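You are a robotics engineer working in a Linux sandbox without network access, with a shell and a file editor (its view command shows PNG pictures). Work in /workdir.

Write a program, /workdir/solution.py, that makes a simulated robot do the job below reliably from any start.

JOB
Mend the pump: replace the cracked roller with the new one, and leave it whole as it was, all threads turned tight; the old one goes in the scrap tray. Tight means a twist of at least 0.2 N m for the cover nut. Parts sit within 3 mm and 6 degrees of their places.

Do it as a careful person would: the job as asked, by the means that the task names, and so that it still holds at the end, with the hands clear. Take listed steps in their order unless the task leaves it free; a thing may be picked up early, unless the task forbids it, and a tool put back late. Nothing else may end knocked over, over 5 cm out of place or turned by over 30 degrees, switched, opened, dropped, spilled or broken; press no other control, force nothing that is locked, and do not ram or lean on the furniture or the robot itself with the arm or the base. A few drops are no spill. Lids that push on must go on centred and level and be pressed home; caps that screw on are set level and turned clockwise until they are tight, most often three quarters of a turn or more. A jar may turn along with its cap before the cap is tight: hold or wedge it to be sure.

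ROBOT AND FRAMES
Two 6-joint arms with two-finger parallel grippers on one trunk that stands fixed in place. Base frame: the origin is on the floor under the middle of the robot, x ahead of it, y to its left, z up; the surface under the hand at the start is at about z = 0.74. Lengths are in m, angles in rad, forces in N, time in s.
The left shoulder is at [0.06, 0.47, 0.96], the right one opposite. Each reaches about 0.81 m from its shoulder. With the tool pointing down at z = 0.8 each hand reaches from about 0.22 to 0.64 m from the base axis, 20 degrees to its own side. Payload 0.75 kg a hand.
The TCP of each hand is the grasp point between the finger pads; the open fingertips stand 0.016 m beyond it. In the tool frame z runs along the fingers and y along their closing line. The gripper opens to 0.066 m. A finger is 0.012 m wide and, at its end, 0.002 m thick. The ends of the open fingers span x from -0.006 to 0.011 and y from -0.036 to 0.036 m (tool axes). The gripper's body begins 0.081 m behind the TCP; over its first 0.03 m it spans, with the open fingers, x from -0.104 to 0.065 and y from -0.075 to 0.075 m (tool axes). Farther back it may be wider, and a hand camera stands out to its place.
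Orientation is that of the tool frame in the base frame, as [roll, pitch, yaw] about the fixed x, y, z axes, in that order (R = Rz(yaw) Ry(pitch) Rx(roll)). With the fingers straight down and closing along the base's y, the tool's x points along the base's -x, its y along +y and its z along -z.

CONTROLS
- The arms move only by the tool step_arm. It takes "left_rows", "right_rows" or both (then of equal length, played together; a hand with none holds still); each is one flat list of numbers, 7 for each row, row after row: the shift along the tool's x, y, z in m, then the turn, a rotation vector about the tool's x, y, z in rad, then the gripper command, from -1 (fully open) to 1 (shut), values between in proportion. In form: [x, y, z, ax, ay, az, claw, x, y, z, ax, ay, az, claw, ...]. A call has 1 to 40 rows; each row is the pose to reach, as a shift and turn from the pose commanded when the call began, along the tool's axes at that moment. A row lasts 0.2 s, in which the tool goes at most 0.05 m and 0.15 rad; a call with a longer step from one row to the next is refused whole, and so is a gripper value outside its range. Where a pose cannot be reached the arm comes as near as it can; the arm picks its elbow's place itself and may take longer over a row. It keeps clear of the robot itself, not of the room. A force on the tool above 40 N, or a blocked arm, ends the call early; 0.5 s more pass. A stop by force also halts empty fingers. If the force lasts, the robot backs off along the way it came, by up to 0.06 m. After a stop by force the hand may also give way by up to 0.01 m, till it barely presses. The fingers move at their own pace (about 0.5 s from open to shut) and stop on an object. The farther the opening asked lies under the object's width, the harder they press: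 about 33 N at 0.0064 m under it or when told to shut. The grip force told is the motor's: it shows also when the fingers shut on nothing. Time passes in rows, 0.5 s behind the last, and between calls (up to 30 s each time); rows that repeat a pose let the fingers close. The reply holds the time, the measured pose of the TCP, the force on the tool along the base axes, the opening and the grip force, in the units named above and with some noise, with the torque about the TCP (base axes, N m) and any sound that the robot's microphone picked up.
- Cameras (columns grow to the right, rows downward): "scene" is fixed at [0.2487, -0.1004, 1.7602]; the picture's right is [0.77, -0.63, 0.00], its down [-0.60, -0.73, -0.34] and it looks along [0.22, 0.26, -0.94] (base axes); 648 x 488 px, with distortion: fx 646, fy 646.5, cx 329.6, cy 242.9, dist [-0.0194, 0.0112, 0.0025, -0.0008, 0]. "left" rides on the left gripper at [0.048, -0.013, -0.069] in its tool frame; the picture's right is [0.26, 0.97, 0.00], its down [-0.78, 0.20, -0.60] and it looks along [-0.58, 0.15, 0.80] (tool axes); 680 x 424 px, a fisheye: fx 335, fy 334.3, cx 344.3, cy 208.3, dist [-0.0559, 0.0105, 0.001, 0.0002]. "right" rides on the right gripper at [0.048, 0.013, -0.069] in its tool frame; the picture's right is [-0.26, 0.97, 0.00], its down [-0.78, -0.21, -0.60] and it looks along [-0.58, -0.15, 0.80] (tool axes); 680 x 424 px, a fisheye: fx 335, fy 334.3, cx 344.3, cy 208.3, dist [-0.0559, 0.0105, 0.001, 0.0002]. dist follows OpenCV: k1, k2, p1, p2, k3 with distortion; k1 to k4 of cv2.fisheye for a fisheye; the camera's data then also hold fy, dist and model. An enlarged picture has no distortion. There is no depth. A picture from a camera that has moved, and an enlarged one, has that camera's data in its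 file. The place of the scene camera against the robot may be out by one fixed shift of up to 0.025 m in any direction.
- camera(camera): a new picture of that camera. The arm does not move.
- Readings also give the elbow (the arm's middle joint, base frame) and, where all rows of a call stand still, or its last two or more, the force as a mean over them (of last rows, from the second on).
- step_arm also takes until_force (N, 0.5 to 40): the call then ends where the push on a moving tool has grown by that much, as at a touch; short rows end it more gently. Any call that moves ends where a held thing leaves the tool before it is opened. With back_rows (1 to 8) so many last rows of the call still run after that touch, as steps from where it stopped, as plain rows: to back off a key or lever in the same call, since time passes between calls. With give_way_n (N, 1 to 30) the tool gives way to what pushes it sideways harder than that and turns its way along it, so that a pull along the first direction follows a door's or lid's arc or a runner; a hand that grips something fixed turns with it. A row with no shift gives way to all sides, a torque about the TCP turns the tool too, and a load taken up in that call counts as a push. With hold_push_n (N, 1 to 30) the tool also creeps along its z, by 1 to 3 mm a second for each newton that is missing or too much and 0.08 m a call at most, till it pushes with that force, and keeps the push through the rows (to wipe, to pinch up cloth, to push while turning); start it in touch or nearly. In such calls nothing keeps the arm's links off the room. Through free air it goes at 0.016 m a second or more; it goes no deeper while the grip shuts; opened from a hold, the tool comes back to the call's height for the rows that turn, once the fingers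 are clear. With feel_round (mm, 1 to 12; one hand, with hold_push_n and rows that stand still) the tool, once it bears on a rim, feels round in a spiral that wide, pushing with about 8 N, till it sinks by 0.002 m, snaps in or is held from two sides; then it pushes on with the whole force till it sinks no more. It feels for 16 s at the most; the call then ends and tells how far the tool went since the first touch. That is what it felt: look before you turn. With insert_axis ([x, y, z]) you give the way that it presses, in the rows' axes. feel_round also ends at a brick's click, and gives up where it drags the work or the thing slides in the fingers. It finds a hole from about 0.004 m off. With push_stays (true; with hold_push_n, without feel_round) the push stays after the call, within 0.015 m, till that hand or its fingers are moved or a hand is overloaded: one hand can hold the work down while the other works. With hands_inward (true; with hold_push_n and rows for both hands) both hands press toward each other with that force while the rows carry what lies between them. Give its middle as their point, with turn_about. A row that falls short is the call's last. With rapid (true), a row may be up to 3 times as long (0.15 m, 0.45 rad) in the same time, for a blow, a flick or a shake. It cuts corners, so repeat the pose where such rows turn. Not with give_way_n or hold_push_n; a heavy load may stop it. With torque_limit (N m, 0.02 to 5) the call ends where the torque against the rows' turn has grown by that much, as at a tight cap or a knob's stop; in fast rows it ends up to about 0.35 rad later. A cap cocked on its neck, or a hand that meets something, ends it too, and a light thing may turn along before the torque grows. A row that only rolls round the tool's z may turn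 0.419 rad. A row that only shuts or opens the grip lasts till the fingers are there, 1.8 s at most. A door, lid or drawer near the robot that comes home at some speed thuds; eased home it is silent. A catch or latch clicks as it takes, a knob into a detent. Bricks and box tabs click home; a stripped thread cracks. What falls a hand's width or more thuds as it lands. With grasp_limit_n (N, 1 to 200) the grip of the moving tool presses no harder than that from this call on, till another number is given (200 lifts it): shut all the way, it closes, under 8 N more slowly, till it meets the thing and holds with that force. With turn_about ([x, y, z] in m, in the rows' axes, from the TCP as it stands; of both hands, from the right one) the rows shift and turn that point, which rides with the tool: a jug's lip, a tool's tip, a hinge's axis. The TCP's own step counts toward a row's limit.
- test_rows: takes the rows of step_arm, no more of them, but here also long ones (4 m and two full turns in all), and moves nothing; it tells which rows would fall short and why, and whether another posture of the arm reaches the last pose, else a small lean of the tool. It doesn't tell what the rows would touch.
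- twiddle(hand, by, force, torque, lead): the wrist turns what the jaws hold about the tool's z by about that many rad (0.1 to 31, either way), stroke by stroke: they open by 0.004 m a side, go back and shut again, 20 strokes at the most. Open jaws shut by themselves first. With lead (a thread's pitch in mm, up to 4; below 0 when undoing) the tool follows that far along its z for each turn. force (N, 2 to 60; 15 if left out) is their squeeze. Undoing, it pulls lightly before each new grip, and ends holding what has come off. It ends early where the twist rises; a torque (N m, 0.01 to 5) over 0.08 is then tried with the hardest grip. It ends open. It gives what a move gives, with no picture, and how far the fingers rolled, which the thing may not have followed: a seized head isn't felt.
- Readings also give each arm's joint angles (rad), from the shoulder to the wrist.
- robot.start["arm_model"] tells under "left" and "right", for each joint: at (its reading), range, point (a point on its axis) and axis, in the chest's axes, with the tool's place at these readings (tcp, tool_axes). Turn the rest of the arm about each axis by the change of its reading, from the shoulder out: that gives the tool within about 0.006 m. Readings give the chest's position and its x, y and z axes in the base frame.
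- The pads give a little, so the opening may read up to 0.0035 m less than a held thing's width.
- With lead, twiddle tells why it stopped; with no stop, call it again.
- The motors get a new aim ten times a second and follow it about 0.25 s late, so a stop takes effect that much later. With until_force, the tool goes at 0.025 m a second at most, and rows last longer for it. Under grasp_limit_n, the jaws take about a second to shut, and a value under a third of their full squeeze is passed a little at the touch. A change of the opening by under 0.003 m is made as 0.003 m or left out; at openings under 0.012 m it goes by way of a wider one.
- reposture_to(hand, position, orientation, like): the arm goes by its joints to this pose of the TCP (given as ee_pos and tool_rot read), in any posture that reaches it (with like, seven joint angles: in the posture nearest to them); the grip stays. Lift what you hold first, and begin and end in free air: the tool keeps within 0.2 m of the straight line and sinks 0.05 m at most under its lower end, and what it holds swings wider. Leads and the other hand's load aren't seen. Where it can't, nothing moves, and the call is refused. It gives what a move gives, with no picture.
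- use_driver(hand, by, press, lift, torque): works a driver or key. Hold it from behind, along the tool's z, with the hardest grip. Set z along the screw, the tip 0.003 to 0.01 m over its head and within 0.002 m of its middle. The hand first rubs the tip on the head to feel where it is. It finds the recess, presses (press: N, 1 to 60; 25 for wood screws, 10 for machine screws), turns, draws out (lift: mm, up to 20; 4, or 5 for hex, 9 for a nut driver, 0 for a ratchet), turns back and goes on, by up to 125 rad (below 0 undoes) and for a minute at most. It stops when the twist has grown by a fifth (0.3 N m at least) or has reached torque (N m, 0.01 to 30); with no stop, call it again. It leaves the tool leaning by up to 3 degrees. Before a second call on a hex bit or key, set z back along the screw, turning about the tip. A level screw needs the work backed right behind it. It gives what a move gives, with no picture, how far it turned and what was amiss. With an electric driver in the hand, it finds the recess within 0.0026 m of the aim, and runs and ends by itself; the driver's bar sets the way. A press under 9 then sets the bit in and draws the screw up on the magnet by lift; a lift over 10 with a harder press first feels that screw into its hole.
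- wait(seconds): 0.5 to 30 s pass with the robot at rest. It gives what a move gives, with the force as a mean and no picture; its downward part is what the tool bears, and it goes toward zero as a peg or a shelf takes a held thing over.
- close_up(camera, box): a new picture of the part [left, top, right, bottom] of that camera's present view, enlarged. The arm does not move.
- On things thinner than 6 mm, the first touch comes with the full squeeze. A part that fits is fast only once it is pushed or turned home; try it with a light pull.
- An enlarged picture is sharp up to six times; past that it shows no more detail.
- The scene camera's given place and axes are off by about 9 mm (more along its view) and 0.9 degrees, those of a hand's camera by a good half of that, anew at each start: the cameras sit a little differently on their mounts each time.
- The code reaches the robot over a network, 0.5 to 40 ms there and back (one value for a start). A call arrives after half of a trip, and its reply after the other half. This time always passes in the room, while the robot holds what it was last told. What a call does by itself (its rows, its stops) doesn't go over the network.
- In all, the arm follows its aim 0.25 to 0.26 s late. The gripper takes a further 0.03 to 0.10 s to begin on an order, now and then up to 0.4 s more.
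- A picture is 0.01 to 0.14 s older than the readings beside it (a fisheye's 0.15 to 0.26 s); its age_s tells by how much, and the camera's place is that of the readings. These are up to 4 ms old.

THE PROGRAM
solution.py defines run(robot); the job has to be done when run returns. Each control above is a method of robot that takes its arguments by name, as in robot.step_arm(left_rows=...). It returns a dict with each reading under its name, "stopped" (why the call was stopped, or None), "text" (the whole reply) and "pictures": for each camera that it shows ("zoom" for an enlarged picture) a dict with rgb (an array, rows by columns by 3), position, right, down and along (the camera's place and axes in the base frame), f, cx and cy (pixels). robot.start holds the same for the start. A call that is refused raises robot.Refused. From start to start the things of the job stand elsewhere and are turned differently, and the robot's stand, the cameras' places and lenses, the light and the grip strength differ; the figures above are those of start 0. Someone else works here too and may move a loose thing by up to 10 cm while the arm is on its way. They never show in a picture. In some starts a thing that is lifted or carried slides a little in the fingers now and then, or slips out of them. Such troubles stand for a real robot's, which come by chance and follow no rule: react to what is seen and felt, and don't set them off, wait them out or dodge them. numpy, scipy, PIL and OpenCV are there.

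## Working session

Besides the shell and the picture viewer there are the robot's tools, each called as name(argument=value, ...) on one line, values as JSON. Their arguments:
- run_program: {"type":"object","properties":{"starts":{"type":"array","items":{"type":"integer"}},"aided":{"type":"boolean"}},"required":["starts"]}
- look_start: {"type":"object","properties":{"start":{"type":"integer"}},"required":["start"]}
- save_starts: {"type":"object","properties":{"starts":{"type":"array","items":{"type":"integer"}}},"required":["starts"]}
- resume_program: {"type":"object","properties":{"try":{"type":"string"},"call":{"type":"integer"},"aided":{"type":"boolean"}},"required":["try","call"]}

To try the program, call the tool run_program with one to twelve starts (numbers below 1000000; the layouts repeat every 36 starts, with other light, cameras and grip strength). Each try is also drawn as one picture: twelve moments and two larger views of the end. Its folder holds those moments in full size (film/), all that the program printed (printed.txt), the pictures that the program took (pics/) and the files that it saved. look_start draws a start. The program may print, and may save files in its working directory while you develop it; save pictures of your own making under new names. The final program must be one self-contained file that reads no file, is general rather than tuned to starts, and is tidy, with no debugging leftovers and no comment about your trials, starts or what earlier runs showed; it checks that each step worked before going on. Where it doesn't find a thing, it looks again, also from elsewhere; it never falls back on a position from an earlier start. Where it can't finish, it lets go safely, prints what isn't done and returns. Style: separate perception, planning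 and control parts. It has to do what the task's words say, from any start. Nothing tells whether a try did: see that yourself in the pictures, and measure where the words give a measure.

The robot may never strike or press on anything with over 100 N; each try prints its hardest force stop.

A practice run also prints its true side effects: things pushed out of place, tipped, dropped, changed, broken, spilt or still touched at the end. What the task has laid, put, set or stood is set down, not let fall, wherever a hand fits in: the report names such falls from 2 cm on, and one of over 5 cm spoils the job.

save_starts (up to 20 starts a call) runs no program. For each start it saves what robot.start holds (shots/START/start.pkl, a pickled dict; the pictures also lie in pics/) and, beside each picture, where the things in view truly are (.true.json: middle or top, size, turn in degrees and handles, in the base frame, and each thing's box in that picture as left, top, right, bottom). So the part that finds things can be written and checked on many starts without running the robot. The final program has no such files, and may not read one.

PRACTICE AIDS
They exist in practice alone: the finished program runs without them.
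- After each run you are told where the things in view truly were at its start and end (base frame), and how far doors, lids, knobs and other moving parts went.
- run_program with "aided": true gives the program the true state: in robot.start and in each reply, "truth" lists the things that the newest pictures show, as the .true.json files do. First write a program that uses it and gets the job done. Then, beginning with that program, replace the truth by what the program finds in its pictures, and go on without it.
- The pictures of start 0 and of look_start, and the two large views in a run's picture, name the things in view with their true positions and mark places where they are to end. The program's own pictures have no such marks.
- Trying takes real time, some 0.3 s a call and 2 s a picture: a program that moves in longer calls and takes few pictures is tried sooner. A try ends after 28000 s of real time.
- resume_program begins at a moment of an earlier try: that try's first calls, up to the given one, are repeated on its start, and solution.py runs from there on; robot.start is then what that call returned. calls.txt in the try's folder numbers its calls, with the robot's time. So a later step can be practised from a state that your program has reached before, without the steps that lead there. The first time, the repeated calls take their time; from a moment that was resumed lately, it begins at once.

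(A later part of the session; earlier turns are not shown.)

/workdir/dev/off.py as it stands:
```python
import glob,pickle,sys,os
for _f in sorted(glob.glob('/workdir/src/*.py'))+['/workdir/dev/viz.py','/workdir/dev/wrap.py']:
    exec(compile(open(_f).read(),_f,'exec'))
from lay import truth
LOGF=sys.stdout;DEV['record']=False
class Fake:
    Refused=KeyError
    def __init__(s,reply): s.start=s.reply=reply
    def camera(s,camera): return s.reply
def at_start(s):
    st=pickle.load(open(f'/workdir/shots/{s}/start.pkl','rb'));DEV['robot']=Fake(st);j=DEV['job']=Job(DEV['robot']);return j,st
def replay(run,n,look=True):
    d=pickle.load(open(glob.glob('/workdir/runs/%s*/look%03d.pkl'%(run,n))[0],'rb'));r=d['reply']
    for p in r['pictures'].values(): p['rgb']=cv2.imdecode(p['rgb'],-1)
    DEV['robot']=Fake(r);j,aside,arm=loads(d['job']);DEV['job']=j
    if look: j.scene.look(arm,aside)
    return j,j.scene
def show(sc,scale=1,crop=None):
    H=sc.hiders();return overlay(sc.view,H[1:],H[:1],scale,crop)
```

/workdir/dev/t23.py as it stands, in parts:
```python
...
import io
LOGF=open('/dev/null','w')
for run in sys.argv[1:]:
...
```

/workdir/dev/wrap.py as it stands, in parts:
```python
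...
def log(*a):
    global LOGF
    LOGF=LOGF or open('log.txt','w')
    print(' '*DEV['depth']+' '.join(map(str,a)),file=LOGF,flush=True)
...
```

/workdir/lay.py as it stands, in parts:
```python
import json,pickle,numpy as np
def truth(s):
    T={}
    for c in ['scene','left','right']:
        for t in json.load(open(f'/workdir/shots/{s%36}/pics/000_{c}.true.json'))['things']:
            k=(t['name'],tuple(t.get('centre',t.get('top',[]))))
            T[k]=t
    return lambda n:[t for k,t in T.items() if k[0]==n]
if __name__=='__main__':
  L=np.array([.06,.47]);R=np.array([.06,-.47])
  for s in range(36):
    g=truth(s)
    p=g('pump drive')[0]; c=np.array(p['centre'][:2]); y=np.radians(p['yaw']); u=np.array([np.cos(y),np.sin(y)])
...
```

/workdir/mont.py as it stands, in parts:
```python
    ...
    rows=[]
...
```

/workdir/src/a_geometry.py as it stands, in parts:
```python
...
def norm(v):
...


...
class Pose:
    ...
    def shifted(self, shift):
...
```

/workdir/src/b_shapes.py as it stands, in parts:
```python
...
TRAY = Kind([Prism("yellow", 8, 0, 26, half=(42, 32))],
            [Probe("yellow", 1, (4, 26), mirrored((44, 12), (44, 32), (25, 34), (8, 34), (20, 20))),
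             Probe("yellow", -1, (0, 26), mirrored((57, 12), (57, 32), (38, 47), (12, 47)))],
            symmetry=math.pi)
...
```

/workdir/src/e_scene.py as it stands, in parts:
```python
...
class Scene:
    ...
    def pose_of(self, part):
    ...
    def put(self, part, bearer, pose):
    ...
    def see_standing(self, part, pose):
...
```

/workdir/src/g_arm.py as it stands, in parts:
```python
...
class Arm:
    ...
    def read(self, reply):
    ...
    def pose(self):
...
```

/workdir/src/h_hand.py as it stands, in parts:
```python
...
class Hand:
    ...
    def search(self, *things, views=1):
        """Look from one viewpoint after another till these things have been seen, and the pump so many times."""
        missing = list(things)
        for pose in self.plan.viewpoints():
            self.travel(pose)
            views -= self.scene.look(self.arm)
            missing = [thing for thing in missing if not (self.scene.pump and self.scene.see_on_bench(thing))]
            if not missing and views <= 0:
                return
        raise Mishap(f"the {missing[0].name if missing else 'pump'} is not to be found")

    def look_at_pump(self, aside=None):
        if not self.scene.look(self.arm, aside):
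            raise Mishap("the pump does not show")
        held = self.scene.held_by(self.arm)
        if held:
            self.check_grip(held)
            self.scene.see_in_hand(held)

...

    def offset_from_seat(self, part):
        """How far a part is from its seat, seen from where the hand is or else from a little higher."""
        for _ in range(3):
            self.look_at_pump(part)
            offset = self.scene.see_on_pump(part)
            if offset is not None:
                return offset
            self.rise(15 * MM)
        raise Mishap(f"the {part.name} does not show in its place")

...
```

```bash
cd /workdir
cat dev/viz.py; cat > dev/t26.py <<'E'
# share of part fits over recorded looks: true place vs wrong place
from off import *
import re,random,collections
LOGF=open('/dev/null','w')
rng=np.random.default_rng(0);R=collections.defaultdict(list)
for d in sys.argv[1:]:
    L=open('/workdir/runs/%s/log.txt'%d).read().split('\n');n=0;todo=[]
    for l in L:
        m=re.search(r'# look (\d+)',l)
        if m:n=int(m[1])
        m=re.search(r'= (see_in_hand|see_on_bench|offset_from_seat) ([a-z ]+) -> (\S+)',l)
        if m and 'nut' not in m[2]: todo.append((n,m[1],m[2]))
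    for n,f,name in todo:
        j,sc=replay(d,n);part=[p for p in sc.parts if p.name==name][0]
        if part.bearer is None or part.kind is TRAY: continue
        def once():
            DEV['fits']=[]
            {'see_in_hand':sc.see_in_hand,'see_on_bench':lambda p:sc.see_standing(p,p.pose),'offset_from_seat':sc.see_on_pump}[f](part)
            return max(DEV['fits'],key=lambda f:f.count)
        keep=part.pose;a=once();part.pose=keep
        ang=rng.uniform(0,6.28);sh=np.array([math.cos(ang),math.sin(ang),0])*rng.uniform(.018,.04)
        sc.put(part,part.bearer,sc.pose_of(part).shifted(sh));sc_pose=sc.pose_of(part);b=once()
        if norm(b.pose.p-a.pose.p)<.003: b.share=b.count=0
        R[name.replace('new ',''),f].append((a.share,a.count,b.share,b.count,d[-2:],n))
for k,v in sorted(R.items()):
    print(k,len(v),'low',' '.join('%.2f/%d(%s:%d)'%(x[0],x[1],x[4],x[5]) for x in sorted(v)[:4]),'| med %.2f'%np.median([x[0] for x in v]),'| false',' '.join('%.2f/%d'%x[2:4] for x in sorted([x for x in v if x[3]>=12],key=lambda x:-x[2])[:3]))
E
cd dev; time python3 t26.py 025_start{37,38,41,42,54,60,62,70}
```

```text
import sys;sys.path.insert(0,'/workdir')
from mont import mont
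def overlay(view,bodies,others=(),scale=1,crop=None,gamma=1.0,reach=3):
    im=np.ascontiguousarray((255*(view.rgb/255)**gamma).astype(np.uint8)[:,:,::-1])
    x0,y0=0,0
    if crop is not None: x0,y0=crop[:2]; im=im[crop[1]:crop[3],crop[0]:crop[2]]
    im=cv2.resize(im,None,fx=scale,fy=scale,interpolation=cv2.INTER_CUBIC)
    for b in bodies:
        c=visible_contour(b,[o for o in list(bodies)+list(others) if o is not b],view)
        if len(c)==0: continue
        px,n=image_frame(c,b.pose,view)
        off,tr=find_edges(c,px,n,view,reach)
        for p,o,t in zip(px,off,tr):
            col=(0,255,0) if abs(o)<1 and t>.1 else (0,0,255)
            cv2.circle(im,tuple(int(v*16) for v in (p-(x0,y0)+.5)*scale-.5),14,col,-1,cv2.LINE_AA,4)
    return im
['stopped', 'text', 'time_s', 'left_ee_pos', 'left_tool_rot', 'left_ft_force', 'left_mean force', 'left_ft_torque', 'left_gripper_width', 'left_gripper_force', 'left_joint angles', 'left_elbow', 'right_ee_pos', 'right_tool_rot', 'right_ft_force', 'right_mean force', 'right_ft_torque', 'right_gripper_width', 'right_gripper_force', 'right_joint angles', 'right_elbow', "left joints allow a turn about the tool's z of", 'chest position', 'chest axes', 'truth', 'pictures']
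# look 1 True 1 0.98/720 d[ 0.3 -4.7  2.9] [ 1.3 -0.3 -2.5]
# look 2 True 1 0.98/720 d[ 0.3 -4.7  2.9] [ 1.3 -0.3 -2.5]
# look 3 True 1 0.96/686 d[ 2.6  0.1 -1.4] [ 0.4  0.1 -0.1]
# look 4 True 1 0.96/686 d[ 2.6  0.1 -1.4] [ 0.4  0.1 -0.1]
# look 5 False 2 1.00/26 d[ 0.  -0.5 -0.1] [-0.  0.  0.]
. fit cover 1.00/126 d[ 0.4  0.2 -0.1] [-0.1 -0.   0. ]
. fit cover 0.26/25 d[-7.3 -1.   0.9] [-0.   0.  -0.3]
# look 6 True 1 0.99/95 d[-0.2 -0.  -0.2] [-0.   0.   0.1]
. fit shaft cap 0.96/92 d[ 0.1  0.6 -0.7] [ 0. -0.  0.]
. fit shaft cap 0.06/6 d[-7.4  1.7  0.2] [-0. -0.  0.]
# look 7 False 3 0.14/15 d[22.   3.8  0.2] [-0.  -0.  -9.9]
. fit roller plate 0.86/169 d[ 0.3 -0.1  0. ] [  0.1  -0.1 -12.4]
. fit roller plate 0.14/19 d[-2.6 -1.9 -0. ] [-0.   0.  -1.3]
# look 8 False 2 0.00/0 d[0. 0. 0.] [0. 0. 0.]
# look 9 True 1 0.93/129 d[ 0.1 -0.  -0.2] [-0. -0.  0.]
. fit new roller 0.90/154 d[ 0.2 -0.  -0.8] [0.  0.1 0. ]
. fit new roller 0.04/4 d[-1.6  1.1 -0. ] [-0.  0. -0.]
# look 10 False 2 0.97/36 d[ 0.3 -0.1  0.1] [-0.   0.  -0.1]
. fit new roller 0.89/154 d[-0.1  0.1 -0.8] [-0.   0.1  0. ]
. fit new roller 0.00/0 d[0. 0. 0.] [0. 0. 0.]
# look 11 True 1 0.91/229 d[0.2 0.4 0.1] [ 0.  -0.   0.1]
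 . fit new roller 0.75/51 d[-0.2 -0.  -0. ] [0.1 0.4 0. ]
= see_in_hand new roller -> True TRUE [  1. -23. 166.] y-44 t1 | est [  0.5 -23.7 166.1] y177 t0.4
 . fit new roller 0.05/2 d[-2.3  1.2 -0.6] [-0.1 -0.3  0.5]
= see_in_hand new roller -> False TRUE [  1. -23. 166.] y-44 t1 | est [ 16.4 -15.  166.2] y177 t0.5
# look 12 True 1 0.88/212 d[-0.1 -0.2  0.2] [ 0.   0.  -0.1]
 . fit new roller 0.72/43 d[-0.2 -0.1  0.4] [ 0.1  0.5 -0. ]
= see_in_hand new roller -> True TRUE [  1. -24. 134.] y-44 t0 | est [  0.7 -25.  133.8] y177 t0.6
 . fit new roller 0.14/5 d[0.2 0.1 0.2] [-0.  -0.   0.2]
= see_in_hand new roller -> False TRUE [  1. -24. 134.] y-44 t0 | est [ 14.3 -11.8 133.5] y177 t0.1
# look 13 True 1 0.83/187 d[ 0.1 -0.2  0.3] [-0. -0.  0.]
. fit new roller 0.90/43 d[ 0.2 -0.1  0.3] [ 0.1 -0.   0. ]
. fit new roller 0.35/15 d[ 0.5  1.1 -0.7] [ 0.1 -0.1  0. ]
# look 14 False 4 0.18/20 d[14.9  8.5  0.1] [-0.   0.  -8.4]
. fit roller plate 0.83/183 d[-0.3 -0.1 -0.1] [ 0.1 -0.1  1.4]
. fit roller plate 0.17/32 d[1.2 8.3 0.2] [ 0.  -0.  -1.5]
# look 15 False 2 0.00/0 d[0. 0. 0.] [0. 0. 0.]
. fit roller plate 0.76/126 d[-0.2 -0.   0.3] [  0.3  -0.3 -12.3]
. fit roller plate 0.15/29 d[-2.3 -3.2  0.4] [-0.  -0.  -0.5]
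# look 16 True 1 0.96/178 d[0.  0.2 0.1] [-0.  0.  0.]
 . fit roller plate 0.83/89 d[-0.2 -0.1  0.1] [ 0.1 -0.1  0. ]
= see_in_hand roller plate -> True TRUE [ -2.  -1. 166.] y0 t0 | est [ -2.   -1.2 165.7] y0 t0.7
 . fit roller plate 0.25/23 d[0.3 0.2 0.7] [0.1 1.3 0.1]
= see_in_hand roller plate -> False TRUE [ -2.  -1. 166.] y0 t0 | est [ -7.3  19.  165.6] y0 t0.6
# look 17 True 1 0.98/183 d[-0.1 -0.2  0. ] [-0.  0. -0.]
 . fit roller plate 0.88/90 d[ 0.   0.  -0.1] [ 0. -0. -0.]
= see_in_hand roller plate -> True TRUE [  1.   3. 158.] y0 t0 | est [  0.4   2.9 157.7] y0 t0.6
 . fit roller plate 0.15/8 d[0.7 0.2 0.6] [ 0.1 -0.4  0.1]
= see_in_hand roller plate -> False TRUE [  1.   3. 158.] y0 t0 | est [ 29.8 -10.4 157.7] y0 t0.5
# look 18 True 1 0.98/226 d[ 0.2 -0.   0.1] [ 0. -0.  0.]
. fit roller plate 0.95/101 d[-0.  -0.4  0.4] [ 0.1 -0.8 -0.2]
. fit roller plate 0.16/16 d[ 0.4  0.2 -1. ] [ 0.  -0.1 -0.1]
# look 19 True 1 1.00/109 d[-0.5 -0.1 -0.7] [-0.   0.1 -0. ]
. fit shaft cap 0.99/95 d[-0.4 -0.1 -0.9] [0. 0. 0.]
. fit shaft cap 0.00/0 d[0. 0. 0.] [0. 0. 0.]
# look 20 True 1 1.00/64 d[ 0.2 -0.2  0. ] [ 0. -0. -0.]
. fit shaft cap 0.86/83 d[ 0.2 -0.1 -0.9] [ 0. -0.  0.]
. fit shaft cap 0.00/0 d[0. 0. 0.] [0. 0. 0.]
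# look 21 True 1 1.00/218 d[-0.1  0.3 -0. ] [-0.  0.  0.]
 . fit shaft cap 0.96/49 d[-0.  -0.1  1.4] [-0.1 -0.  -0. ]
= see_in_hand shaft cap -> True TRUE [ -0.   1. 172.] y-4 t1 | est [ -0.3   0.8 171.6] y-4 t0.7
 . fit shaft cap 0.03/1 d[0.8 0.  0.1] [-0.  -0.2  0.2]
= see_in_hand shaft cap -> False TRUE [ -0.   1. 172.] y-4 t1 | est [ 24.8  -7.4 170.2] y-4 t0.6
# look 22 True 1 0.99/174 d[ 0.2  0.  -0.1] [-0. -0. -0.]
 . fit shaft cap 0.84/43 d[-0.  0.  0.] [-0.1 -0.1 -0. ]
= see_in_hand shaft cap -> True TRUE [ -0.   1. 156.] y-4 t0 | est [ -0.4   0.4 156.2] y-4 t0.4
 . fit shaft cap 0.07/2 d[-0.  -0.  -0.1] [-0.   0.1 -0.1]
= see_in_hand shaft cap -> False TRUE [ -0.   1. 156.] y-4 t0 | est [-27.4  20.9 156.2] y-4 t0.2
# look 23 True 1 0.99/174 d[ 0.2 -0.2 -0.1] [-0. -0. -0.]
 . fit shaft cap 0.86/44 d[-0.1 -0.   0.2] [-0.   0.1  0. ]
= see_in_hand shaft cap -> True TRUE [  1.   0. 156.] y-4 t1 | est [  0.9  -0.8 156. ] y-4 t0.2
 . fit shaft cap 0.36/34 d[-1.9 -0.4 -0.1] [-0.1 -1.5  1.2]
= see_in_hand shaft cap -> False TRUE [  1.   0. 156.] y-4 t1 | est [  6.6 -24.8 155.8] y-4 t0.0
# look 24 True 1 0.98/245 d[-0.1  0.2  0. ] [ 0. -0.  0.]
. fit shaft cap 0.90/86 d[-0.2 -0.1  0.2] [-0.1  0.2  0. ]
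. fit shaft cap 0.15/7 d[-0.1  0.3 -0.2] [ 0. -0.  0.]
# look 25 False 2 1.00/30 d[-0.  -0.2 -0.1] [ 0.   0.  -0.1]
. fit cover 1.00/126 d[-0.3 -0.  -0.2] [-0.1 -0.  -0. ]
. fit cover 0.15/19 d[ 0.1  0.8 -0. ] [ 0.   0.  -0.3]
# look 26 False 2 1.00/12 d[0.1 0.2 0. ] [ 0.   0.  -0.1]
. fit cover 1.00/126 d[-0.1  0.5  0.2] [-0.1  0.   0. ]
. fit cover 0.43/54 d[ 7.3  8.2 -0.3] [ 0.1 -0.   0.2]
# look 27 True 1 0.87/194 d[ 0.2  0.5 -0. ] [ 0.   0.  -0.1]
 . fit cover 1.00/55 d[-0.  0. -0.] [-0.5  0.1 -0.2]
= see_in_hand cover -> True TRUE [  1.  -1. 178.] y0 t1 | est [  1.3  -0.5 179.1] y0 t1.4
 . fit cover 0.00/0 d[0. 0. 0.] [0. 0. 0.]
= see_in_hand cover -> False TRUE [  1.  -1. 178.] y0 t1 | est [ 16.3 -20.4 179.1] y0 t1.0
# look 28 True 1 0.82/142 d[-0.  -0.1 -0.2] [-0.   0.  -0.1]
 . fit cover 1.00/63 d[0.  0.  0.1] [ 0.2 -0.  -0. ]
= see_in_hand cover -> True TRUE [  1.   0. 124.] y0 t0 | est [  1.3  -0.  124.1] y0 t0.4
 . fit cover 0.26/9 d[ 0.9 -0.3 -1.1] [-0.8 -0.3 -1.7]
= see_in_hand cover -> False TRUE [  1.   0. 124.] y0 t0 | est [-19.8 -30.9 124. ] y0 t0.5
# look 29 True 1 0.88/211 d[ 0.1 -0.1  0.2] [-0.1  0.   0. ]
. fit cover 1.00/94 d[ 0.9 -0.4  0.3] [-0.  -0.1  0. ]
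. fit cover 0.27/21 d[-1.1 -0.5  1.8] [-0.1  0.1 -1.9]
# look 30 True 1 0.93/712 d[11.4  4.9 -2. ] [ 0.2 -0.1  1.7]
# look 31 True 1 0.93/712 d[11.4  4.9 -2. ] [ 0.2 -0.1  1.7]
# look 32 True 1 0.96/687 d[-5.5  5.2  1.9] [-0.2 -0.4  0. ]
# look 33 True 1 0.82/230 d[ 0.7  0.2 -0.6] [ 0.1  0.  -0.1]
# look 34 False 3 0.82/58 d[ 0.7 -0.1 -0.2] [0. 0. 0.]
. fit cover 1.00/126 d[-0.2  0.4 -1.2] [0.2 0.  0.2]
. fit cover 0.18/23 d[ 3.7 -1.   0.2] [ 0.  -0.   2.6]
# look 35 True 1 0.96/106 d[ 1.1 -0.2  0.3] [0.  0.  0.2]
. fit shaft cap 0.99/95 d[-0.6 -0.  -0.2] [ 0. -0. -0.]
. fit shaft cap 0.05/5 d[-1.   3.9 -0.2] [0. 0. 0.]
# look 36 True 1 0.78/70 d[0.1 0.2 0.1] [ 0. -0. -0.]
. fit roller plate 0.87/181 d[-0.7 -0.  -0. ] [-0.  -0.  11.4]
. fit roller plate 0.14/29 d[-4.5  2.1 -0.1] [0.  0.  3.8]
# look 37 False 2 0.00/0 d[0. 0. 0.] [0. 0. 0.]
# look 38 True 1 0.76/92 d[ 0.1  0.5 -0.5] [ 0.  -0.  -0.2]
. fit new roller 0.87/150 d[-1.7  1.1 -1. ] [ 0. -0.  0.]
. fit new roller 0.13/22 d[-0.5 -6.   0.1] [-0.  0.  0.]
# look 39 False 2 1.00/5 d[ 3.3 -0.6  0.2] [-0.   0.   0.5]
. fit new roller 0.89/155 d[ 0.  -0.  -1.2] [ 0. -0.  0.]
. fit new roller 0.03/3 d[-0.6 -1.1 -0. ] [ 0.  0. -0.]
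# look 40 True 1 0.99/266 d[ 0.1 -0.7 -0.1] [-0.  -0.   0.2]
 . fit new roller 0.74/48 d[0.4 0.1 0.5] [ 0.2  0.6 -0. ]
= see_in_hand new roller -> True TRUE [ -4. -26. 164.] y-148 t1 | est [ -2.8 -26.4 163.9] y127 t1.4
 . fit new roller 0.24/16 d[ 0.7 -0.2 -0. ] [-0.3 -1.5 -0.1]
= see_in_hand new roller -> False TRUE [ -4. -26. 164.] y-148 t1 | est [-21.8 -27.9 163.4] y127 t0.8
# look 41 True 1 0.96/246 d[-0.4 -0.  -0.1] [-0. -0. -0.]
 . fit new roller 0.73/48 d[-0.2  0.1  0.3] [ 0.1  0.3 -0. ]
= see_in_hand new roller -> True TRUE [  0. -24. 134.] y-148 t1 | est [  0.8 -24.2 133.5] y127 t0.1
 . fit new roller 0.34/33 d[ 5.7 -2.4 -1.1] [-0.7 -2.4  2.1]
= see_in_hand new roller -> False TRUE [  0. -24. 134.] y-148 t1 | est [ -8.  -44.4 133.2] y127 t0.2
# look 42 True 1 0.94/236 d[0.1 0.1 0.1] [-0.  -0.1  0.1]
. fit new roller 0.88/42 d[-0.5 -0.3 -0.1] [ 0.  -0.1  0. ]
. fit new roller 0.39/12 d[0.1 0.  0.4] [-0.  0. -0.]
# look 43 True 1 0.76/70 d[0.2 0.2 0. ] [-0.   0.   0.2]
. fit roller plate 0.89/195 d[-0.2 -0.  -0. ] [-0.  -0.1 12.5]
. fit roller plate 0.15/32 d[-3.1  0.9 -0.3] [0.  0.  3.5]
# look 44 False 2 0.84/42 d[ 1.7 -0.1  0. ] [ 0.  -0.  -0.1]
. fit roller plate 0.67/109 d[0.1 0.3 0.1] [-0.1 -0.1 -0.5]
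. fit roller plate 0.11/14 d[3.3 3.8 0.5] [-0.  -0.   1.2]
# look 45 True 1 0.96/216 d[-0.2 -0.2  0.2] [-0.   0.  -0.2]
 . fit roller plate 0.74/81 d[-0.2  0.   0.4] [-0.1 -0.4  0.3]
= see_in_hand roller plate -> True TRUE [ -3.   2. 165.] y0 t1 | est [ -3.5   1.6 165.1] y0 t0.6
 . fit roller plate 0.20/28 d[ 2.1 -0.7 -0.7] [-0.4 -1.1  0.6]
= see_in_hand roller plate -> False TRUE [ -3.   2. 165.] y0 t1 | est [-15.8 -14.5 164.8] y0 t0.5
# look 46 True 1 0.95/216 d[ 0.1 -0.3  0. ] [-0.1 -0.   0. ]
 . fit roller plate 0.68/73 d[ 0.1 -0.  -0.1] [ 0.1 -0.1  0.2]
= see_in_hand roller plate -> True TRUE [ -0.   1. 154.] y0 t1 | est [ -0.2   0.2 154.4] y0 t0.3
 . fit roller plate 0.16/16 d[-1.6  0.8 -1.5] [ 0.2 -1.2 -2.7]
= see_in_hand roller plate -> False TRUE [ -0.   1. 154.] y0 t1 | est [ 32.3 -20.4 154.5] y0 t0.1
# look 47 True 1 0.93/242 d[-0.3  0.1  0.1] [-0.  0. -0.]
. fit roller plate 0.92/97 d[-0.2  0.3  0.4] [ 0.4 -0.6 -0.4]
. fit roller plate 0.22/25 d[ 0.6 -0.3 -2.5] [-0.3  0.  -0.8]
# look 48 True 1 1.00/136 d[0.6 0.1 0.2] [-0.  0.  0.]
. fit shaft cap 0.98/94 d[-0.1  0.4 -0.1] [0. 0. 0.]
. fit shaft cap 0.01/1 d[-0.6  0.3 -0. ] [0. 0. 0.]
# look 49 False 2 0.95/37 d[-0.6 -0.7  0. ] [ 0.   0.  -0.2]
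. fit shaft cap 1.00/96 d[ 0.2 -0.  -0.1] [ 0. -0.  0.]
. fit shaft cap 0.13/6 d[ 0.8  1.2 -0.2] [ 0.  0. -0.]
# look 50 True 1 0.96/230 d[-0.4 -0.1  0.1] [-0.  0. -0.]
 . fit shaft cap 1.00/51 d[-0.1  0.  -0.1] [-0. -0. -0.]
= see_in_hand shaft cap -> True TRUE [ -3.   2. 165.] y-5 t0 | est [ -2.8   1.8 164.6] y-5 t0.5
 . fit shaft cap 0.00/0 d[ 0.  0. -0.] [0. 0. 0.]
= see_in_hand shaft cap -> False TRUE [ -3.   2. 165.] y-5 t0 | est [  0.8  29.8 164.7] y-5 t0.5
# look 51 True 1 0.95/231 d[-0.  -0.1 -0.1] [-0. -0. -0.]
 . fit shaft cap 0.92/47 d[-0.   0.   0.1] [-0.   0.1 -0. ]
= see_in_hand shaft cap -> True TRUE [  1.   1. 158.] y-5 t0 | est [  1.3   0.5 158.1] y-5 t0.4
 . fit shaft cap 0.40/2 d[ 0.3 -0.1  0.2] [-0.  -0.1  0.1]
= see_in_hand shaft cap -> False TRUE [  1.   1. 158.] y-5 t0 | est [ 29.4   7.6 158.1] y-5 t0.4
# look 52 True 1 0.92/273 d[0.1 0.  0.1] [0. 0. 0.]
. fit shaft cap 0.95/91 d[-0.2 -0.1  0. ] [-0.   0.2  0. ]
. fit shaft cap 0.41/39 d[2.4 0.7 1.3] [ 0.2 -0.6 -0. ]
# look 53 True 1 0.81/63 d[ 0.   0.5 -0.1] [ 0.   0.  -0.1]
. fit cover 1.00/126 d[ 0.   0.2 -1.5] [ 0.2  0.  -0.2]
. fit cover 0.15/19 d[11.8  8.1  0.4] [ 0.  -0.   2.1]
# look 54 False 3 0.54/35 d[1.6 0.3 0. ] [0.  0.  0.2]
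. fit cover 1.00/126 d[ 0.3 -0.4 -1.2] [ 0.1 -0.   0.1]
. fit cover 0.10/6 d[8.3 3.  0.3] [ 0.  -0.  -2.7]
# look 55 True 1 0.89/239 d[-0.2 -0.3 -0.1] [ 0. -0.  0.]
 . fit cover 1.00/56 d[0.4 0.  0.4] [-0.4  0.1  0.1]
= see_in_hand cover -> True TRUE [  2.   2. 176.] y0 t1 | est [  2.9   2.2 177.1] y0 t1.2
 . fit cover 0.36/36 d[ 0.6 -1.5  2.8] [ 0.  -0.5 -0.7]
= see_in_hand cover -> False TRUE [  2.   2. 176.] y0 t1 | est [-24.6  22.3 176.7] y0 t0.8
# look 56 True 1 0.87/196 d[ 0.3  0.1 -0.3] [ 0.  -0.   0.1]
 . fit cover 1.00/65 d[ 0.  -0.1 -0.1] [-0.2  0.2  0.1]
= see_in_hand cover -> True TRUE [  1.  -2. 127.] y0 t0 | est [  1.9  -1.3 127.1] y0 t0.6
 . fit cover 0.00/0 d[-0. -0.  0.] [-0. -0. -0.]
= see_in_hand cover -> False TRUE [  1.  -2. 127.] y0 t0 | est [ 11.7  36.8 127.3] y0 t0.4
# look 57 True 1 0.84/178 d[ 0.1  0.1 -0.1] [ 0.  -0.1 -0.1]
 . fit cover 1.00/65 d[-0.  0.  0.] [-0.4  0.4  0.2]
= see_in_hand cover -> True TRUE [ -0.   1. 125.] y0 t1 | est [  0.7   0.7 124.4] y0 t0.6
 . fit cover 0.05/4 d[0.4 0.3 2.1] [ 1.6 -0.6 -0.7]
= see_in_hand cover -> False TRUE [ -0.   1. 125.] y0 t1 | est [-10.6  36.6 124.3] y0 t0.2
# look 58 True 1 0.87/230 d[-0.1  0.1 -0.1] [0. 0. 0.]
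. fit cover 0.99/92 d[0.1 0.3 0.1] [ 0.  -0.2 -0.2]
. fit cover 0.36/26 d[ 0.6 -0.1  2.4] [-0.  -0.1  0.4]
# look 59 True 1 0.95/565 d[ 2.9 -5.3  2.6] [ 0.1 -2.9  1.8]
# look 60 True 1 0.95/565 d[ 2.9 -5.3  2.6] [ 0.1 -2.9  1.8]
# look 61 True 1 0.92/590 d[ 5.1 -1.4  0.2] [ 0.2 -0.2  0. ]
# look 62 False 2 0.00/0 d[0. 0. 0.] [0. 0. 0.]
. fit cover 1.00/126 d[ 0.4 -0.3  0.5] [ 0.1 -0.1 -0.2]
. fit cover 0.17/19 d[-3.9 -2.4 -0.3] [ 0.   0.  -1.5]
# look 63 False 3 1.00/12 d[ 0.  -0.1  0. ] [-0. -0.  0.]
. fit shaft cap 0.95/91 d[-0.2 -0.4  0.1] [-0.  0.  0.]
. fit shaft cap 0.00/0 d[0. 0. 0.] [0. 0. 0.]
# look 64 False 2 0.00/0 d[0. 0. 0.] [0. 0. 0.]
. fit roller plate 0.77/151 d[-0.1 -0.8  1.1] [-0.1 -0.  -1.4]
. fit roller plate 0.11/22 d[1.9 4.8 0. ] [-0.  -0.   6.2]
# look 65 False 2 0.00/0 d[0. 0. 0.] [0. 0. 0.]
# look 66 False 4 0.74/26 d[ 1.4  0.  -0.1] [-0.   0.  -0.3]
. fit new roller 0.83/145 d[ 4.1  0.6 -0.1] [-0. -0. -0.]
. fit new roller 0.00/0 d[0. 0. 0.] [0. 0. 0.]
# look 67 False 2 0.65/15 d[0.9 0.5 0.3] [ 0.  -0.  -0.2]
. fit new roller 0.86/151 d[-0.   0.4 -0.5] [0.1 0.1 0. ]
. fit new roller 0.05/5 d[3.3 5.2 0.8] [ 0. -0.  0.]
# look 68 True 1 0.94/224 d[ 0.2 -0.7 -0.1] [-0.   0.  -0.1]
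 . fit new roller 0.69/47 d[0.6 0.3 1. ] [ 0.1  0.  -0. ]
= see_in_hand new roller -> True TRUE [ -1. -25. 164.] y26 t1 | est [ -1.5 -24.8 163. ] y117 t0.9
 . fit new roller 0.37/44 d[-0.4  0.7  1.1] [ 0.1  0.3 -2.5]
= see_in_hand new roller -> False TRUE [ -1. -25. 164.] y26 t1 | est [-18.9 -59.5 162. ] y117 t0.9
< truncated lines 232-587 >
.../17 d[-0.  -0.1  0. ] [-0. -0. -0.]
. fit cover 1.00/126 d[-0.4  0.  -0.2] [-0.1  0.   0.1]
. fit cover 0.33/4 d[ 1.9 -1.5  0.1] [-0.  -0.  -0.1]
# look 191 True 1 0.96/345 d[-0.1  0.3 -0. ] [0.  0.  0.1]
# look 192 True 1 0.96/353 d[-0.6  0.1 -0.3] [ 0.  0. -0.]
# look 193 False 4 1.00/32 d[-0.3 -0.1 -0.1] [-0. -0.  0.]
. fit cover 1.00/126 d[-0.1 -0.4 -0.3] [0.  0.  0.1]
. fit cover 0.09/7 d[-1.1 -1.5  0. ] [-0.   0.   0.6]
# look 194 False 3 1.00/18 d[-0.  -0.1  0. ] [-0. -0. -0.]
. fit cover 1.00/126 d[-0.3  0.1  0. ] [-0.1  0.  -0.1]
. fit cover 0.15/12 d[ 4.1 -4.2  0.9] [-0.  -0.   3.3]
# look 195 True 1 0.92/234 d[ 0.2 -0.1 -0. ] [-0.  0.  0.]
 . fit cover 1.00/50 d[ 0.1  0.  -0.1] [-0.3  0.1  0. ]
= see_in_hand cover -> True TRUE [ -1.  -0. 172.] y0 t1 | est [ -0.3   1.  172.4] y-179 t0.2
 . fit cover 0.06/4 d[-0.1 -2.9  0.8] [-0.2 -0.1 -1.2]
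= see_in_hand cover -> False TRUE [ -1.  -0. 172.] y0 t1 | est [-11.3  32.9 172.5] y-179 t0.4
# look 196 True 1 0.85/170 d[-0.   0.1 -0.2] [-0.   0.  -0.2]
 . fit cover 1.00/54 d[-0. -0.  0.] [ 0.1  0.1 -0.1]
= see_in_hand cover -> True TRUE [ -1.  -0. 124.] y0 t0 | est [ -0.6   0.3 124.1] y179 t0.3
 . fit cover 0.00/0 d[0. 0. 0.] [0. 0. 0.]
= see_in_hand cover -> False TRUE [ -1.  -0. 124.] y0 t0 | est [ 17.  -31.3 124. ] y179 t0.4
# look 197 True 1 0.90/189 d[0.3 0.4 0.2] [ 0. -0.  0.]
. fit cover 1.00/95 d[ 0.8 -0.5  0.4] [-0.1 -0.  -0.1]
. fit cover 0.41/9 d[ 0.2 -0.1 -0.3] [-0.  -0.  -0.4]
# look 198 True 1 0.98/660 d[ 1.  -3.4  1.4] [ 0.4 -1.   1. ]
# look 199 True 1 0.98/660 d[ 1.  -3.4  1.4] [ 0.4 -1.   1. ]
# look 200 True 1 0.94/591 d[-8.7  4.1 -2.6] [ 0.5  0.2 -0.2]
# look 201 True 1 0.94/591 d[-8.7  4.1 -2.6] [ 0.5  0.2 -0.2]
# look 202 False 2 1.00/11 d[ 0.1  0.4 -0. ] [ 0.  0. -0.]
. fit cover 1.00/126 d[-0.2  0.4 -0.5] [ 0.2 -0.1 -0. ]
. fit cover 0.37/46 d[-10.   -4.2  -1.1] [ 0.1 -0.   0.1]
# look 203 False 2 1.00/8 d[0.  0.1 0. ] [ 0.  0. -0.]
. fit shaft cap 0.95/91 d[0.4 0.1 0.1] [ 0. -0.  0.]
. fit shaft cap 0.00/0 d[0. 0. 0.] [0. 0. 0.]
# look 204 False 2 0.00/0 d[0. 0. 0.] [0. 0. 0.]
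. fit roller plate 0.83/162 d[-0.1  0.1 -0.8] [ 0.2 -0.1 11.3]
. fit roller plate 0.13/22 d[ 0.3  5.2 -0.3] [-0.   0.   8.3]
# look 205 False 2 0.00/0 d[0. 0. 0.] [0. 0. 0.]
# look 206 False 2 1.00/16 d[-0.4  0.1  0. ] [ 0.  0. -0.]
. fit new roller 0.90/154 d[-0.4  1.2 -1.5] [0.1 0.  0. ]
. fit new roller 0.07/11 d[6.  1.8 0.2] [-0.  0.  0.]
# look 207 False 2 1.00/10 d[-0.9  0.1  0. ] [0. 0. 0.]
. fit new roller 0.83/144 d[-0.2 -0.2 -2. ] [0.2 0.2 0. ]
. fit new roller 0.08/5 d[-2.9  0.3 -0.2] [-0.  0.  0.]
# look 208 True 1 0.88/184 d[0.5 0.2 0.4] [-0.  -0.   0.1]
 . fit new roller 0.72/48 d[0.3 0.  0.7] [-0.   0.4  0. ]
= see_in_hand new roller -> True TRUE [ -0. -25. 172.] y163 t1 | est [ -0.3 -25.4 171.6] y129 t0.4
 . fit new roller 0.38/3 d[ 2.1 -0.4  0.6] [-0.2 -1.6 -0.9]
= see_in_hand new roller -> False TRUE [ -0. -25. 172.] y163 t1 | est [-36.1 -16.7 170.9] y129 t0.6
# look 209 True 1 0.89/201 d[-0.  -0.1  0.1] [ 0.  -0.  -0.1]
 . fit new roller 0.63/36 d[-0.2 -0.   0.4] [ 0.1  0.5 -0. ]
= see_in_hand new roller -> True TRUE [  1. -24. 133.] y163 t0 | est [  1.1 -24.3 132.5] y129 t0.6
 . fit new roller 0.18/10 d[ 1.2 -0.6  0.3] [0.  0.2 1.2]
= see_in_hand new roller -> False TRUE [  1. -24. 133.] y163 t0 | est [ 15.7 -48.5 132.1] y129 t0.2
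# look 210 True 1 0.84/173 d[-0.3 -0.1  0. ] [-0.1 -0.   0.1]
. fit new roller 0.85/41 d[ 0.2 -0.5  0.2] [0.1 0.  0. ]
. fit new roller 0.14/6 d[-0.8  1.4 -4.4] [-0. -0.  0.]
# look 211 False 2 0.00/0 d[0. 0. 0.] [0. 0. 0.]
. fit roller plate 0.84/178 d[-0.3 -0.2 -0.7] [ 0.1 -0.1  0.2]
. fit roller plate 0.10/17 d[ 6.   0.2 -0. ] [-0.  -0.  -2.4]
# look 212 False 2 0.00/0 d[0. 0. 0.] [0. 0. 0.]
. fit roller plate 0.73/119 d[ 0.  -0.2 -0.6] [ 0.2 -0.3  1.5]
. fit roller plate 0.16/25 d[-2.3 -8.2 -0.9] [-0.   0.  -0.3]
# look 213 True 1 0.98/147 d[ 0.3  0.3 -0. ] [-0.  0.  0.]
 . fit roller plate 0.75/77 d[ 0.3 -0.2  1. ] [ 0.1 -0.2  0. ]
= see_in_hand roller plate -> True TRUE [ -3.  -0. 168.] y0 t1 | est [ -2.5  -0.3 167.9] y0 t0.8
 . fit roller plate 0.09/12 d[-2.9  0.5 -0.8] [0.2 1.2 1.2]
= see_in_hand roller plate -> False TRUE [ -3.  -0. 168.] y0 t1 | est [-19.5 -19.5 166.9] y0 t0.5
# look 214 True 1 0.98/155 d[-0.1  0.1  0.2] [ 0.   0.  -0.1]
 . fit roller plate 0.75/73 d[ 0.1  0.  -0.1] [ 0.1 -0.   0.1]
= see_in_hand roller plate -> True TRUE [  1.   3. 157.] y0 t0 | est [  0.6   3.4 156.5] y0 t0.5
 . fit roller plate 0.15/16 d[ 0.3 -0.   0.5] [-0.1 -0.9  0.1]
= see_in_hand roller plate -> False TRUE [  1.   3. 157.] y0 t0 | est [  5.6  25.1 156.6] y0 t0.5
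# look 215 True 1 0.97/209 d[ 0.1  0.1 -0.1] [0. 0. 0.]
. fit roller plate 0.91/98 d[-0.1 -0.2  0.5] [ 0.1 -0.8  0. ]
. fit roller plate 0.04/5 d[-0.4 -0.1 -2.4] [-0.1  0.   0. ]
# look 216 True 1 0.89/65 d[-0.5 -0.1  0.3] [-0.   0.  -0.3]
. fit shaft cap 1.00/96 d[-0.7 -0.4 -0.6] [0. 0. 0.]
. fit shaft cap 0.00/0 d[0. 0. 0.] [0. 0. 0.]
# look 217 False 2 0.97/31 d[0.6 0.1 0.3] [-0.  0. -0.]
. fit shaft cap 1.00/96 d[-0.2  0.  -0.5] [-0.  0.  0.]
. fit shaft cap 0.00/0 d[0. 0. 0.] [0. 0. 0.]
# look 218 True 1 0.96/179 d[ 0.4 -0.1  0.2] [0.  0.  0.3]
 . fit shaft cap 1.00/50 d[-0.5  0.1  1.4] [ 0.2  0.6 -0. ]
= see_in_hand shaft cap -> True TRUE [  2.  -2. 174.] y163 t1 | est [  2.3  -1.3 173.9] y-174 t0.9
 . fit shaft cap 0.29/4 d[ 4.  -0.7  1.1] [ 0.  -0.7 -1.4]
= see_in_hand shaft cap -> False TRUE [  2.  -2. 174.] y163 t1 | est [-27.9   0.6 172.4] y-174 t1.3
# look 219 True 1 0.98/165 d[ 0.1 -0.1  0.1] [0. 0. 0.]
 . fit shaft cap 1.00/50 d[-0.  0.  0.] [ 0.1  0.  -0. ]
= see_in_hand shaft cap -> True TRUE [  0.  -1. 156.] y165 t1 | est [ -0.   -1.4 155.5] y-174 t0.2
 . fit shaft cap 0.01/1 d[0.1 0.  0.1] [-0.  -0.1  0.1]
= see_in_hand shaft cap -> False TRUE [  0.  -1. 156.] y165 t1 | est [ -7.   31.6 155.5] y-174 t0.3
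# look 220 True 1 0.99/237 d[0.2 0.1 0.1] [0. 0. 0.]
. fit shaft cap 0.92/88 d[-0.  -0.1  0.1] [-0.1  0.2  0. ]
. fit shaft cap 0.02/1 d[ 0.  -0.   0.1] [-0. -0. -0.]
# look 221 False 2 1.00/12 d[ 0.1  0.5 -0.1] [ 0. -0. -0.]
. fit cover 1.00/126 d[ 0.4 -0.  -0.5] [ 0.2 -0.1  0.2]
. fit cover 0.28/32 d[3.5 3.1 0.2] [ 0.  -0.   0.2]
# look 222 False 2 1.00/8 d[-0. -0.  0.] [-0. -0. -0.]
. fit cover 1.00/126 d[-1.  -0.7 -0.4] [ 0.1 -0.1 -0.1]
. fit cover 0.20/13 d[-1.4 -4.9 -0.6] [-0.  -0.   2.1]
# look 223 True 1 0.88/168 d[0.8 0.  0.1] [ 0. -0. -0.]
 . fit cover 1.00/54 d[-0.1  0.   0.3] [-0.3  0.   0.2]
= see_in_hand cover -> True TRUE [ -0.   1. 174.] y0 t1 | est [ -0.3   1.7 174.9] y0 t0.5
 . fit cover 0.43/12 d[-0.2  0.   0.5] [0.5 0.1 0.8]
= see_in_hand cover -> False TRUE [ -0.   1. 174.] y0 t1 | est [-20.9 -32.5 174.7] y0 t0.4
# look 224 True 1 0.80/123 d[-0.1  0.2  0. ] [-0.   0.  -0.2]
 . fit cover 1.00/64 d[-0.   0.   0.1] [-0.  -0.1 -0.1]
= see_in_hand cover -> True TRUE [  0.   0. 125.] y0 t1 | est [ -0.    0.3 125.2] y0 t0.4
 . fit cover 0.10/4 d[0.2 0.2 0.3] [ 0.1 -0.1  0.2]
= see_in_hand cover -> False TRUE [  0.   0. 125.] y0 t1 | est [  7.3  20.3 125.1] y0 t0.4
# look 225 True 1 0.85/191 d[-0.1 -0.2  0. ] [-0.   0.   0.1]
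. fit cover 0.98/91 d[ 0.8 -0.6 -0.1] [-0.2 -0.5 -0.1]
. fit cover 0.00/0 d[0. 0. 0.] [0. 0. 0.]
# look 226 True 1 0.96/532 d[ 5.7 -1.8 -1.8] [-1.6  1.9  7. ]
# look 227 True 1 0.96/532 d[ 5.7 -1.8 -1.8] [-1.6  1.9  7. ]
# look 228 True 1 0.92/633 d[ 2.  -5.1  2.1] [-0.5  0.  -0.1]
# look 229 True 1 0.92/633 d[ 2.  -5.1  2.1] [-0.5  0.  -0.1]
# look 230 False 2 1.00/29 d[-0.5 -0.1  0. ] [-0.  0.  0.]
. fit cover 1.00/126 d[-0.4  0.1 -0. ] [ 0.1 -0.   0.2]
. fit cover 0.32/29 d[4.3 1.2 0.4] [-0.   0.  -3.2]
# look 231 False 4 0.19/20 d[ 2.1 -8.3 -0. ] [0. 0. 1.]
. fit shaft cap 0.95/91 d[-0.2 -0.2 -0.6] [ 0.  0. -0.]
. fit shaft cap 0.15/3 d[ 1.6  2.3 -0.1] [ 0.  0. -0.]
# look 232 False 4 0.16/14 d[-6.4 -8.  -0.2] [ 0.  -0.  -4.5]
. fit roller plate 0.91/182 d[-0.4 -0.3 -0.4] [ -0.   -0.1 -11.6]
. fit roller plate 0.16/36 d[ 6.7  4.5 -1.1] [ 0.   0.  -0.2]
# look 233 False 3 0.19/33 d[ 25.7 -28.1   1. ] [-0.1 -0.1 -5.3]
# look 234 False 3 0.42/61 d[ 11.5 -13.9  -0.2] [ 0.   0.  -5.9]
. fit new roller 0.84/145 d[ 0.8 -1.4 -0.5] [-0.1 -0.   0. ]
. fit new roller 0.07/12 d[ 0.3  7.5 -0.1] [ 0.  0. -0.]
# look 235 False 2 1.00/13 d[-0.1 -0.   0. ] [-0.  0. -0.]
. fit new roller 0.86/151 d[ 0.3  0.3 -0.8] [-0.  0.  0.]
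. fit new roller 0.09/14 d[-0.5  0.1  0. ] [ 0. -0. -0.]
# look 236 True 1 0.97/252 d[ 0.2 -0.3 -0.1] [-0.  -0.   0.1]
 . fit new roller 0.75/51 d[-0.5  0.1  0. ] [ 0.1 -0.3  0. ]
= see_in_hand new roller -> True TRUE [  0. -25. 171.] y27 t1 | est [  0.3 -24.1 170.4] y128 t1.3
 . fit new roller 0.23/24 d[-2.8 -1.1 -3. ] [-0.4  1.  -0.6]
= see_in_hand new roller -> False TRUE [  0. -25. 171.] y27 t1 | est [ -3.7  -5.9 170.4] y128 t1.1
# look 237 True 1 0.98/244 d[-0.2 -0.  -0.1] [ 0.   0.  -0.1]
 . fit new roller 0.68/38 d[-0.2 -0.1  0.4] [-0.   0.3 -0. ]
= see_in_hand new roller -> True TRUE [ -1. -26. 134.] y27 t0 | est [ -0.8 -25.7 134.2] y128 t0.2
 . fit new roller 0.65/42 d[3.7 0.9 0.7] [  2.2 -10.4   0.2]
= see_in_hand new roller -> True TRUE [ -1. -26. 134.] y27 t0 | est [  5.3 -38.2 131.1] y128 t10.7
# look 238 True 1 0.85/190 d[ 0.1  0.1 -0.2] [-0. -0.  0.]
. fit new roller 0.90/44 d[ 0.2 -0.3  0.1] [ 0.  -0.1  0. ]
. fit new roller 0.25/12 d[0.4 0.6 3.5] [-0.   0.1 -0. ]
# look 239 False 3 1.00/12 d[-0.5 -0.5  0. ] [ 0.  -0.  -0.1]
. fit roller plate 0.86/187 d[-0.1  0.1 -0.3] [-0.  -0.1 10.9]
. fit roller plate 0.17/29 d[ 0.2 -2.1  0.5] [-0.  -0.  -0.1]
# look 240 False 2 0.00/0 d[0. 0. 0.] [0. 0. 0.]
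. fit roller plate 0.71/116 d[-0.3 -0.1 -0.3] [-0.  -0.3 12. ]
. fit roller plate 0.15/24 d[ 1.2  0.2 -0.4] [ 0.   0.  -0.8]
# look 241 True 1 0.96/199 d[-0.1  0.2  0.1] [-0. -0. -0.]
 . fit roller plate 0.83/91 d[0.5 0.  0.8] [ 0.3 -0.3  1. ]
= see_in_hand roller plate -> True TRUE [ -2.   5. 169.] y0 t1 | est [ -1.6   4.4 168.9] y1 t1.3
 . fit roller plate 0.12/14 d[ 0.1  0.4 -0.1] [ 0.2 -0.5 -1.5]
= see_in_hand roller plate -> False TRUE [ -2.   5. 169.] y0 t1 | est [ 19.7 -22.7 168.1] y0 t1.0
# look 242 True 1 0.94/200 d[ 0.  -0.2 -0.2] [-0. -0.  0.]
 . fit roller plate 0.83/87 d[ 0.1  0.1 -0.1] [0.2 0.  0.3]
= see_in_hand roller plate -> True TRUE [  0.   1. 156.] y0 t0 | est [  0.6   1.4 155.5] y0 t0.4
 . fit roller plate 0.35/29 d[1.9 0.6 3.1] [ 0.7 -2.2 -0.1]
= see_in_hand roller plate -> False TRUE [  0.   1. 156.] y0 t0 | est [ -6.8  26.  155.6] y0 t0.2
# look 243 True 1 0.98/232 d[ 0.1 -0.1 -0.1] [-0. -0. -0.]
. fit roller plate 0.90/96 d[ 0.  -0.4  0.6] [ 0.2 -0.7 -0.3]
. fit roller plate 0.19/22 d[-0.9 -0.2 -2.2] [-0.2  0.1  0.9]
# look 244 False 4 0.24/31 d[-3.2 -1.1 -0.1] [ 0.   0.  12.3]
. fit shaft cap 0.93/89 d[ 0.   0.  -0.6] [ 0.  0. -0.]
. fit shaft cap 0.06/6 d[-3.5 -2.  -0.1] [-0.  0.  0.]
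# look 245 False 2 0.00/0 d[0. 0. 0.] [0. 0. 0.]
. fit shaft cap 0.95/91 d[-0.2  0.3 -0.9] [ 0.  0. -0.]
. fit shaft cap 0.02/2 d[-1.2  1.5 -0.1] [ 0.  0. -0.]
# look 246 True 1 0.95/214 d[ 0.   0.  -0.1] [-0.  0.  0.]
 . fit shaft cap 0.96/51 d[-0.2 -0.2  0.5] [-0.  -0.1 -0. ]
= see_in_hand shaft cap -> True TRUE [ -2.   1. 165.] y0 t1 | est [ -1.3   1.3 165. ] y0 t0.8
 . fit shaft cap 0.00/0 d[0. 0. 0.] [0. 0. 0.]
= see_in_hand shaft cap -> False TRUE [ -2.   1. 165.] y0 t1 | est [ 31.6  16.  164.5] y0 t0.7
# look 247 True 1 0.95/209 d[-0.1 -0.1  0.2] [-0.  -0.  -0.1]
 . fit shaft cap 0.92/48 d[-0. -0. -0.] [-0.  -0.1  0. ]
= see_in_hand shaft cap -> True TRUE [  0.   1. 157.] y0 t0 | est [  0.5   1.  156.8] y0 t0.5
 . fit shaft cap 0.24/15 d[ 1.1  0.1 -0.4] [ 0.1 -0.8 -0.1]
= see_in_hand shaft cap -> False TRUE [  0.   1. 157.] y0 t0 | est [-21.8 -16.4 156.8] y0 t0.4
# look 248 True 1 0.95/259 d[ 0.2 -0.1  0.1] [-0. -0. -0.]
. fit shaft cap 0.90/86 d[-0.1 -0.1  0.2] [-0.1  0.1 -0. ]
. fit shaft cap 0.04/1 d[0.1 0.1 0.5] [ 0. -0.  0.]
# look 249 False 3 0.21/38 d[ 13.  -13.7  -0.4] [-0.  -0.   0.7]
. fit cover 1.00/126 d[-0.   0.8 -0.8] [ 0.1 -0.  -0.1]
. fit cover 0.17/10 d[ 1.8 -1.4  0.2] [-0.  -0.   0.3]
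# look 250 False 2 1.00/22 d[-0.8 -0.2  0.1] [-0.   0.   0.1]
. fit cover 1.00/126 d[-0.3 -0.5 -0.2] [-0.1  0.   0.2]
. fit cover 0.26/8 d[1.1 0.2 0. ] [ 0.  -0.  -0.4]
# look 251 True 1 0.89/224 d[-0.2  0.5 -0.2] [ 0.  0. -0.]
 . fit cover 1.00/56 d[-0.2 -0.4  0.3] [-0.5 -0.1  0. ]
= see_in_hand cover -> True TRUE [  0.   1. 176.] y0 t1 | est [  1.1   1.5 176.9] y0 t1.2
 . fit cover 0.35/32 d[-0.7  1.4 -1. ] [ 0.4  0.3 -0.7]
= see_in_hand cover -> False TRUE [  0.   1. 176.] y0 t1 | est [ 21.4   6.8 176.6] y0 t0.8
# look 252 True 1 0.91/178 d[ 0.1  0.  -0. ] [ 0.  -0.  -0.1]
 . fit cover 1.00/62 d[-0.  -0.   0.1] [ 0.4  0.1 -0.1]
= see_in_hand cover -> True TRUE [  0.   1. 125.] y0 t0 | est [  0.    1.2 124.8] y0 t0.3
 . fit cover 0.41/24 d[-0.6  1.8 -0.7] [ 0.  -0.1 -0.5]
= see_in_hand cover -> False TRUE [  0.   1. 125.] y0 t0 | est [ 19.9  -3.4 124.7] y0 t0.1
# look 253 True 1 0.89/208 d[0.2 0.  0.1] [-0. -0. -0.]
. fit cover 1.00/95 d[ 0.7 -0.5  0.3] [-0.  -0.1  0.1]
. fit cover 0.07/5 d[ 1.4  0.5 -1.8] [ 0.  -0.1 -0.7]
('cover', 'offset_from_seat') 7 low 0.96/90(54:67) 0.98/91(62:57) 0.99/92(38:58) 1.00/94(37:58) | med 1.00 | false 0.36/26 0.27/21 0.18/17
('cover', 'see_in_hand') 15 low 1.00/50(60:78) 1.00/54(60:79) 1.00/54(41:56) 1.00/54(62:55) | med 1.00 | false 0.43/12 0.41/24 0.36/36
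('cover', 'see_on_bench') 24 low 1.00/126(60:26) 1.00/126(60:76) 1.00/126(38:54) 1.00/126(37:54) | med 1.00 | false 0.43/54 0.41/52 0.40/50
('cracked roller', 'see_on_bench') 4 low 0.82/142(54:37) 0.82/134(54:41) 0.86/149(54:40) 0.90/158(54:38) | med 0.84 | false 0.12/20
('roller', 'offset_from_seat') 8 low 0.85/41(62:42) 0.86/42(60:45) 0.88/42(38:42) 0.88/43(41:43) | med 0.88 | false 0.39/12 0.35/15 0.25/12
('roller', 'see_in_hand') 16 low 0.56/29(41:42) 0.63/36(62:41) 0.68/38(70:40) 0.69/47(41:41) | med 0.74 | false 0.65/42 0.37/44 0.34/33
('roller', 'see_on_bench') 22 low 0.78/137(54:45) 0.79/134(60:37) 0.81/140(60:38) 0.83/144(62:39) | med 0.89 | false 0.15/19 0.13/22 0.12/20
('roller plate', 'offset_from_seat') 7 low 0.90/96(70:46) 0.91/98(62:47) 0.92/97(38:47) 0.94/101(54:57) | med 0.94 | false 0.22/25 0.21/27 0.19/22
('roller plate', 'see_in_hand') 14 low 0.68/73(38:46) 0.72/77(60:63) 0.73/76(60:64) 0.74/73(41:47) | med 0.77 | false 0.35/29 0.25/23 0.20/28
('roller plate', 'see_on_bench') 39 low 0.51/95(42:55) 0.52/94(42:47) 0.55/98(42:59) 0.56/103(42:43) | med 0.73 | false 0.20/38 0.18/31 0.18/31
('shaft cap', 'offset_from_seat') 7 low 0.90/86(70:51) 0.90/86(37:53) 0.92/88(62:52) 0.92/88(60:70) | med 0.92 | false 0.41/39 0.30/29 0.23/22
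('shaft cap', 'see_in_hand') 15 low 0.79/41(60:69) 0.84/43(37:51) 0.86/44(37:52) 0.92/47(38:51) | med 0.96 | false 0.36/34 0.26/21 0.24/15
('shaft cap', 'see_on_bench') 22 low 0.86/83(37:49) 0.93/89(70:47) 0.94/90(41:50) 0.95/91(41:31) | med 0.99 | false 0.28/27
real	1m57.435s
user	1m55.050s
sys	0m0.380s
```

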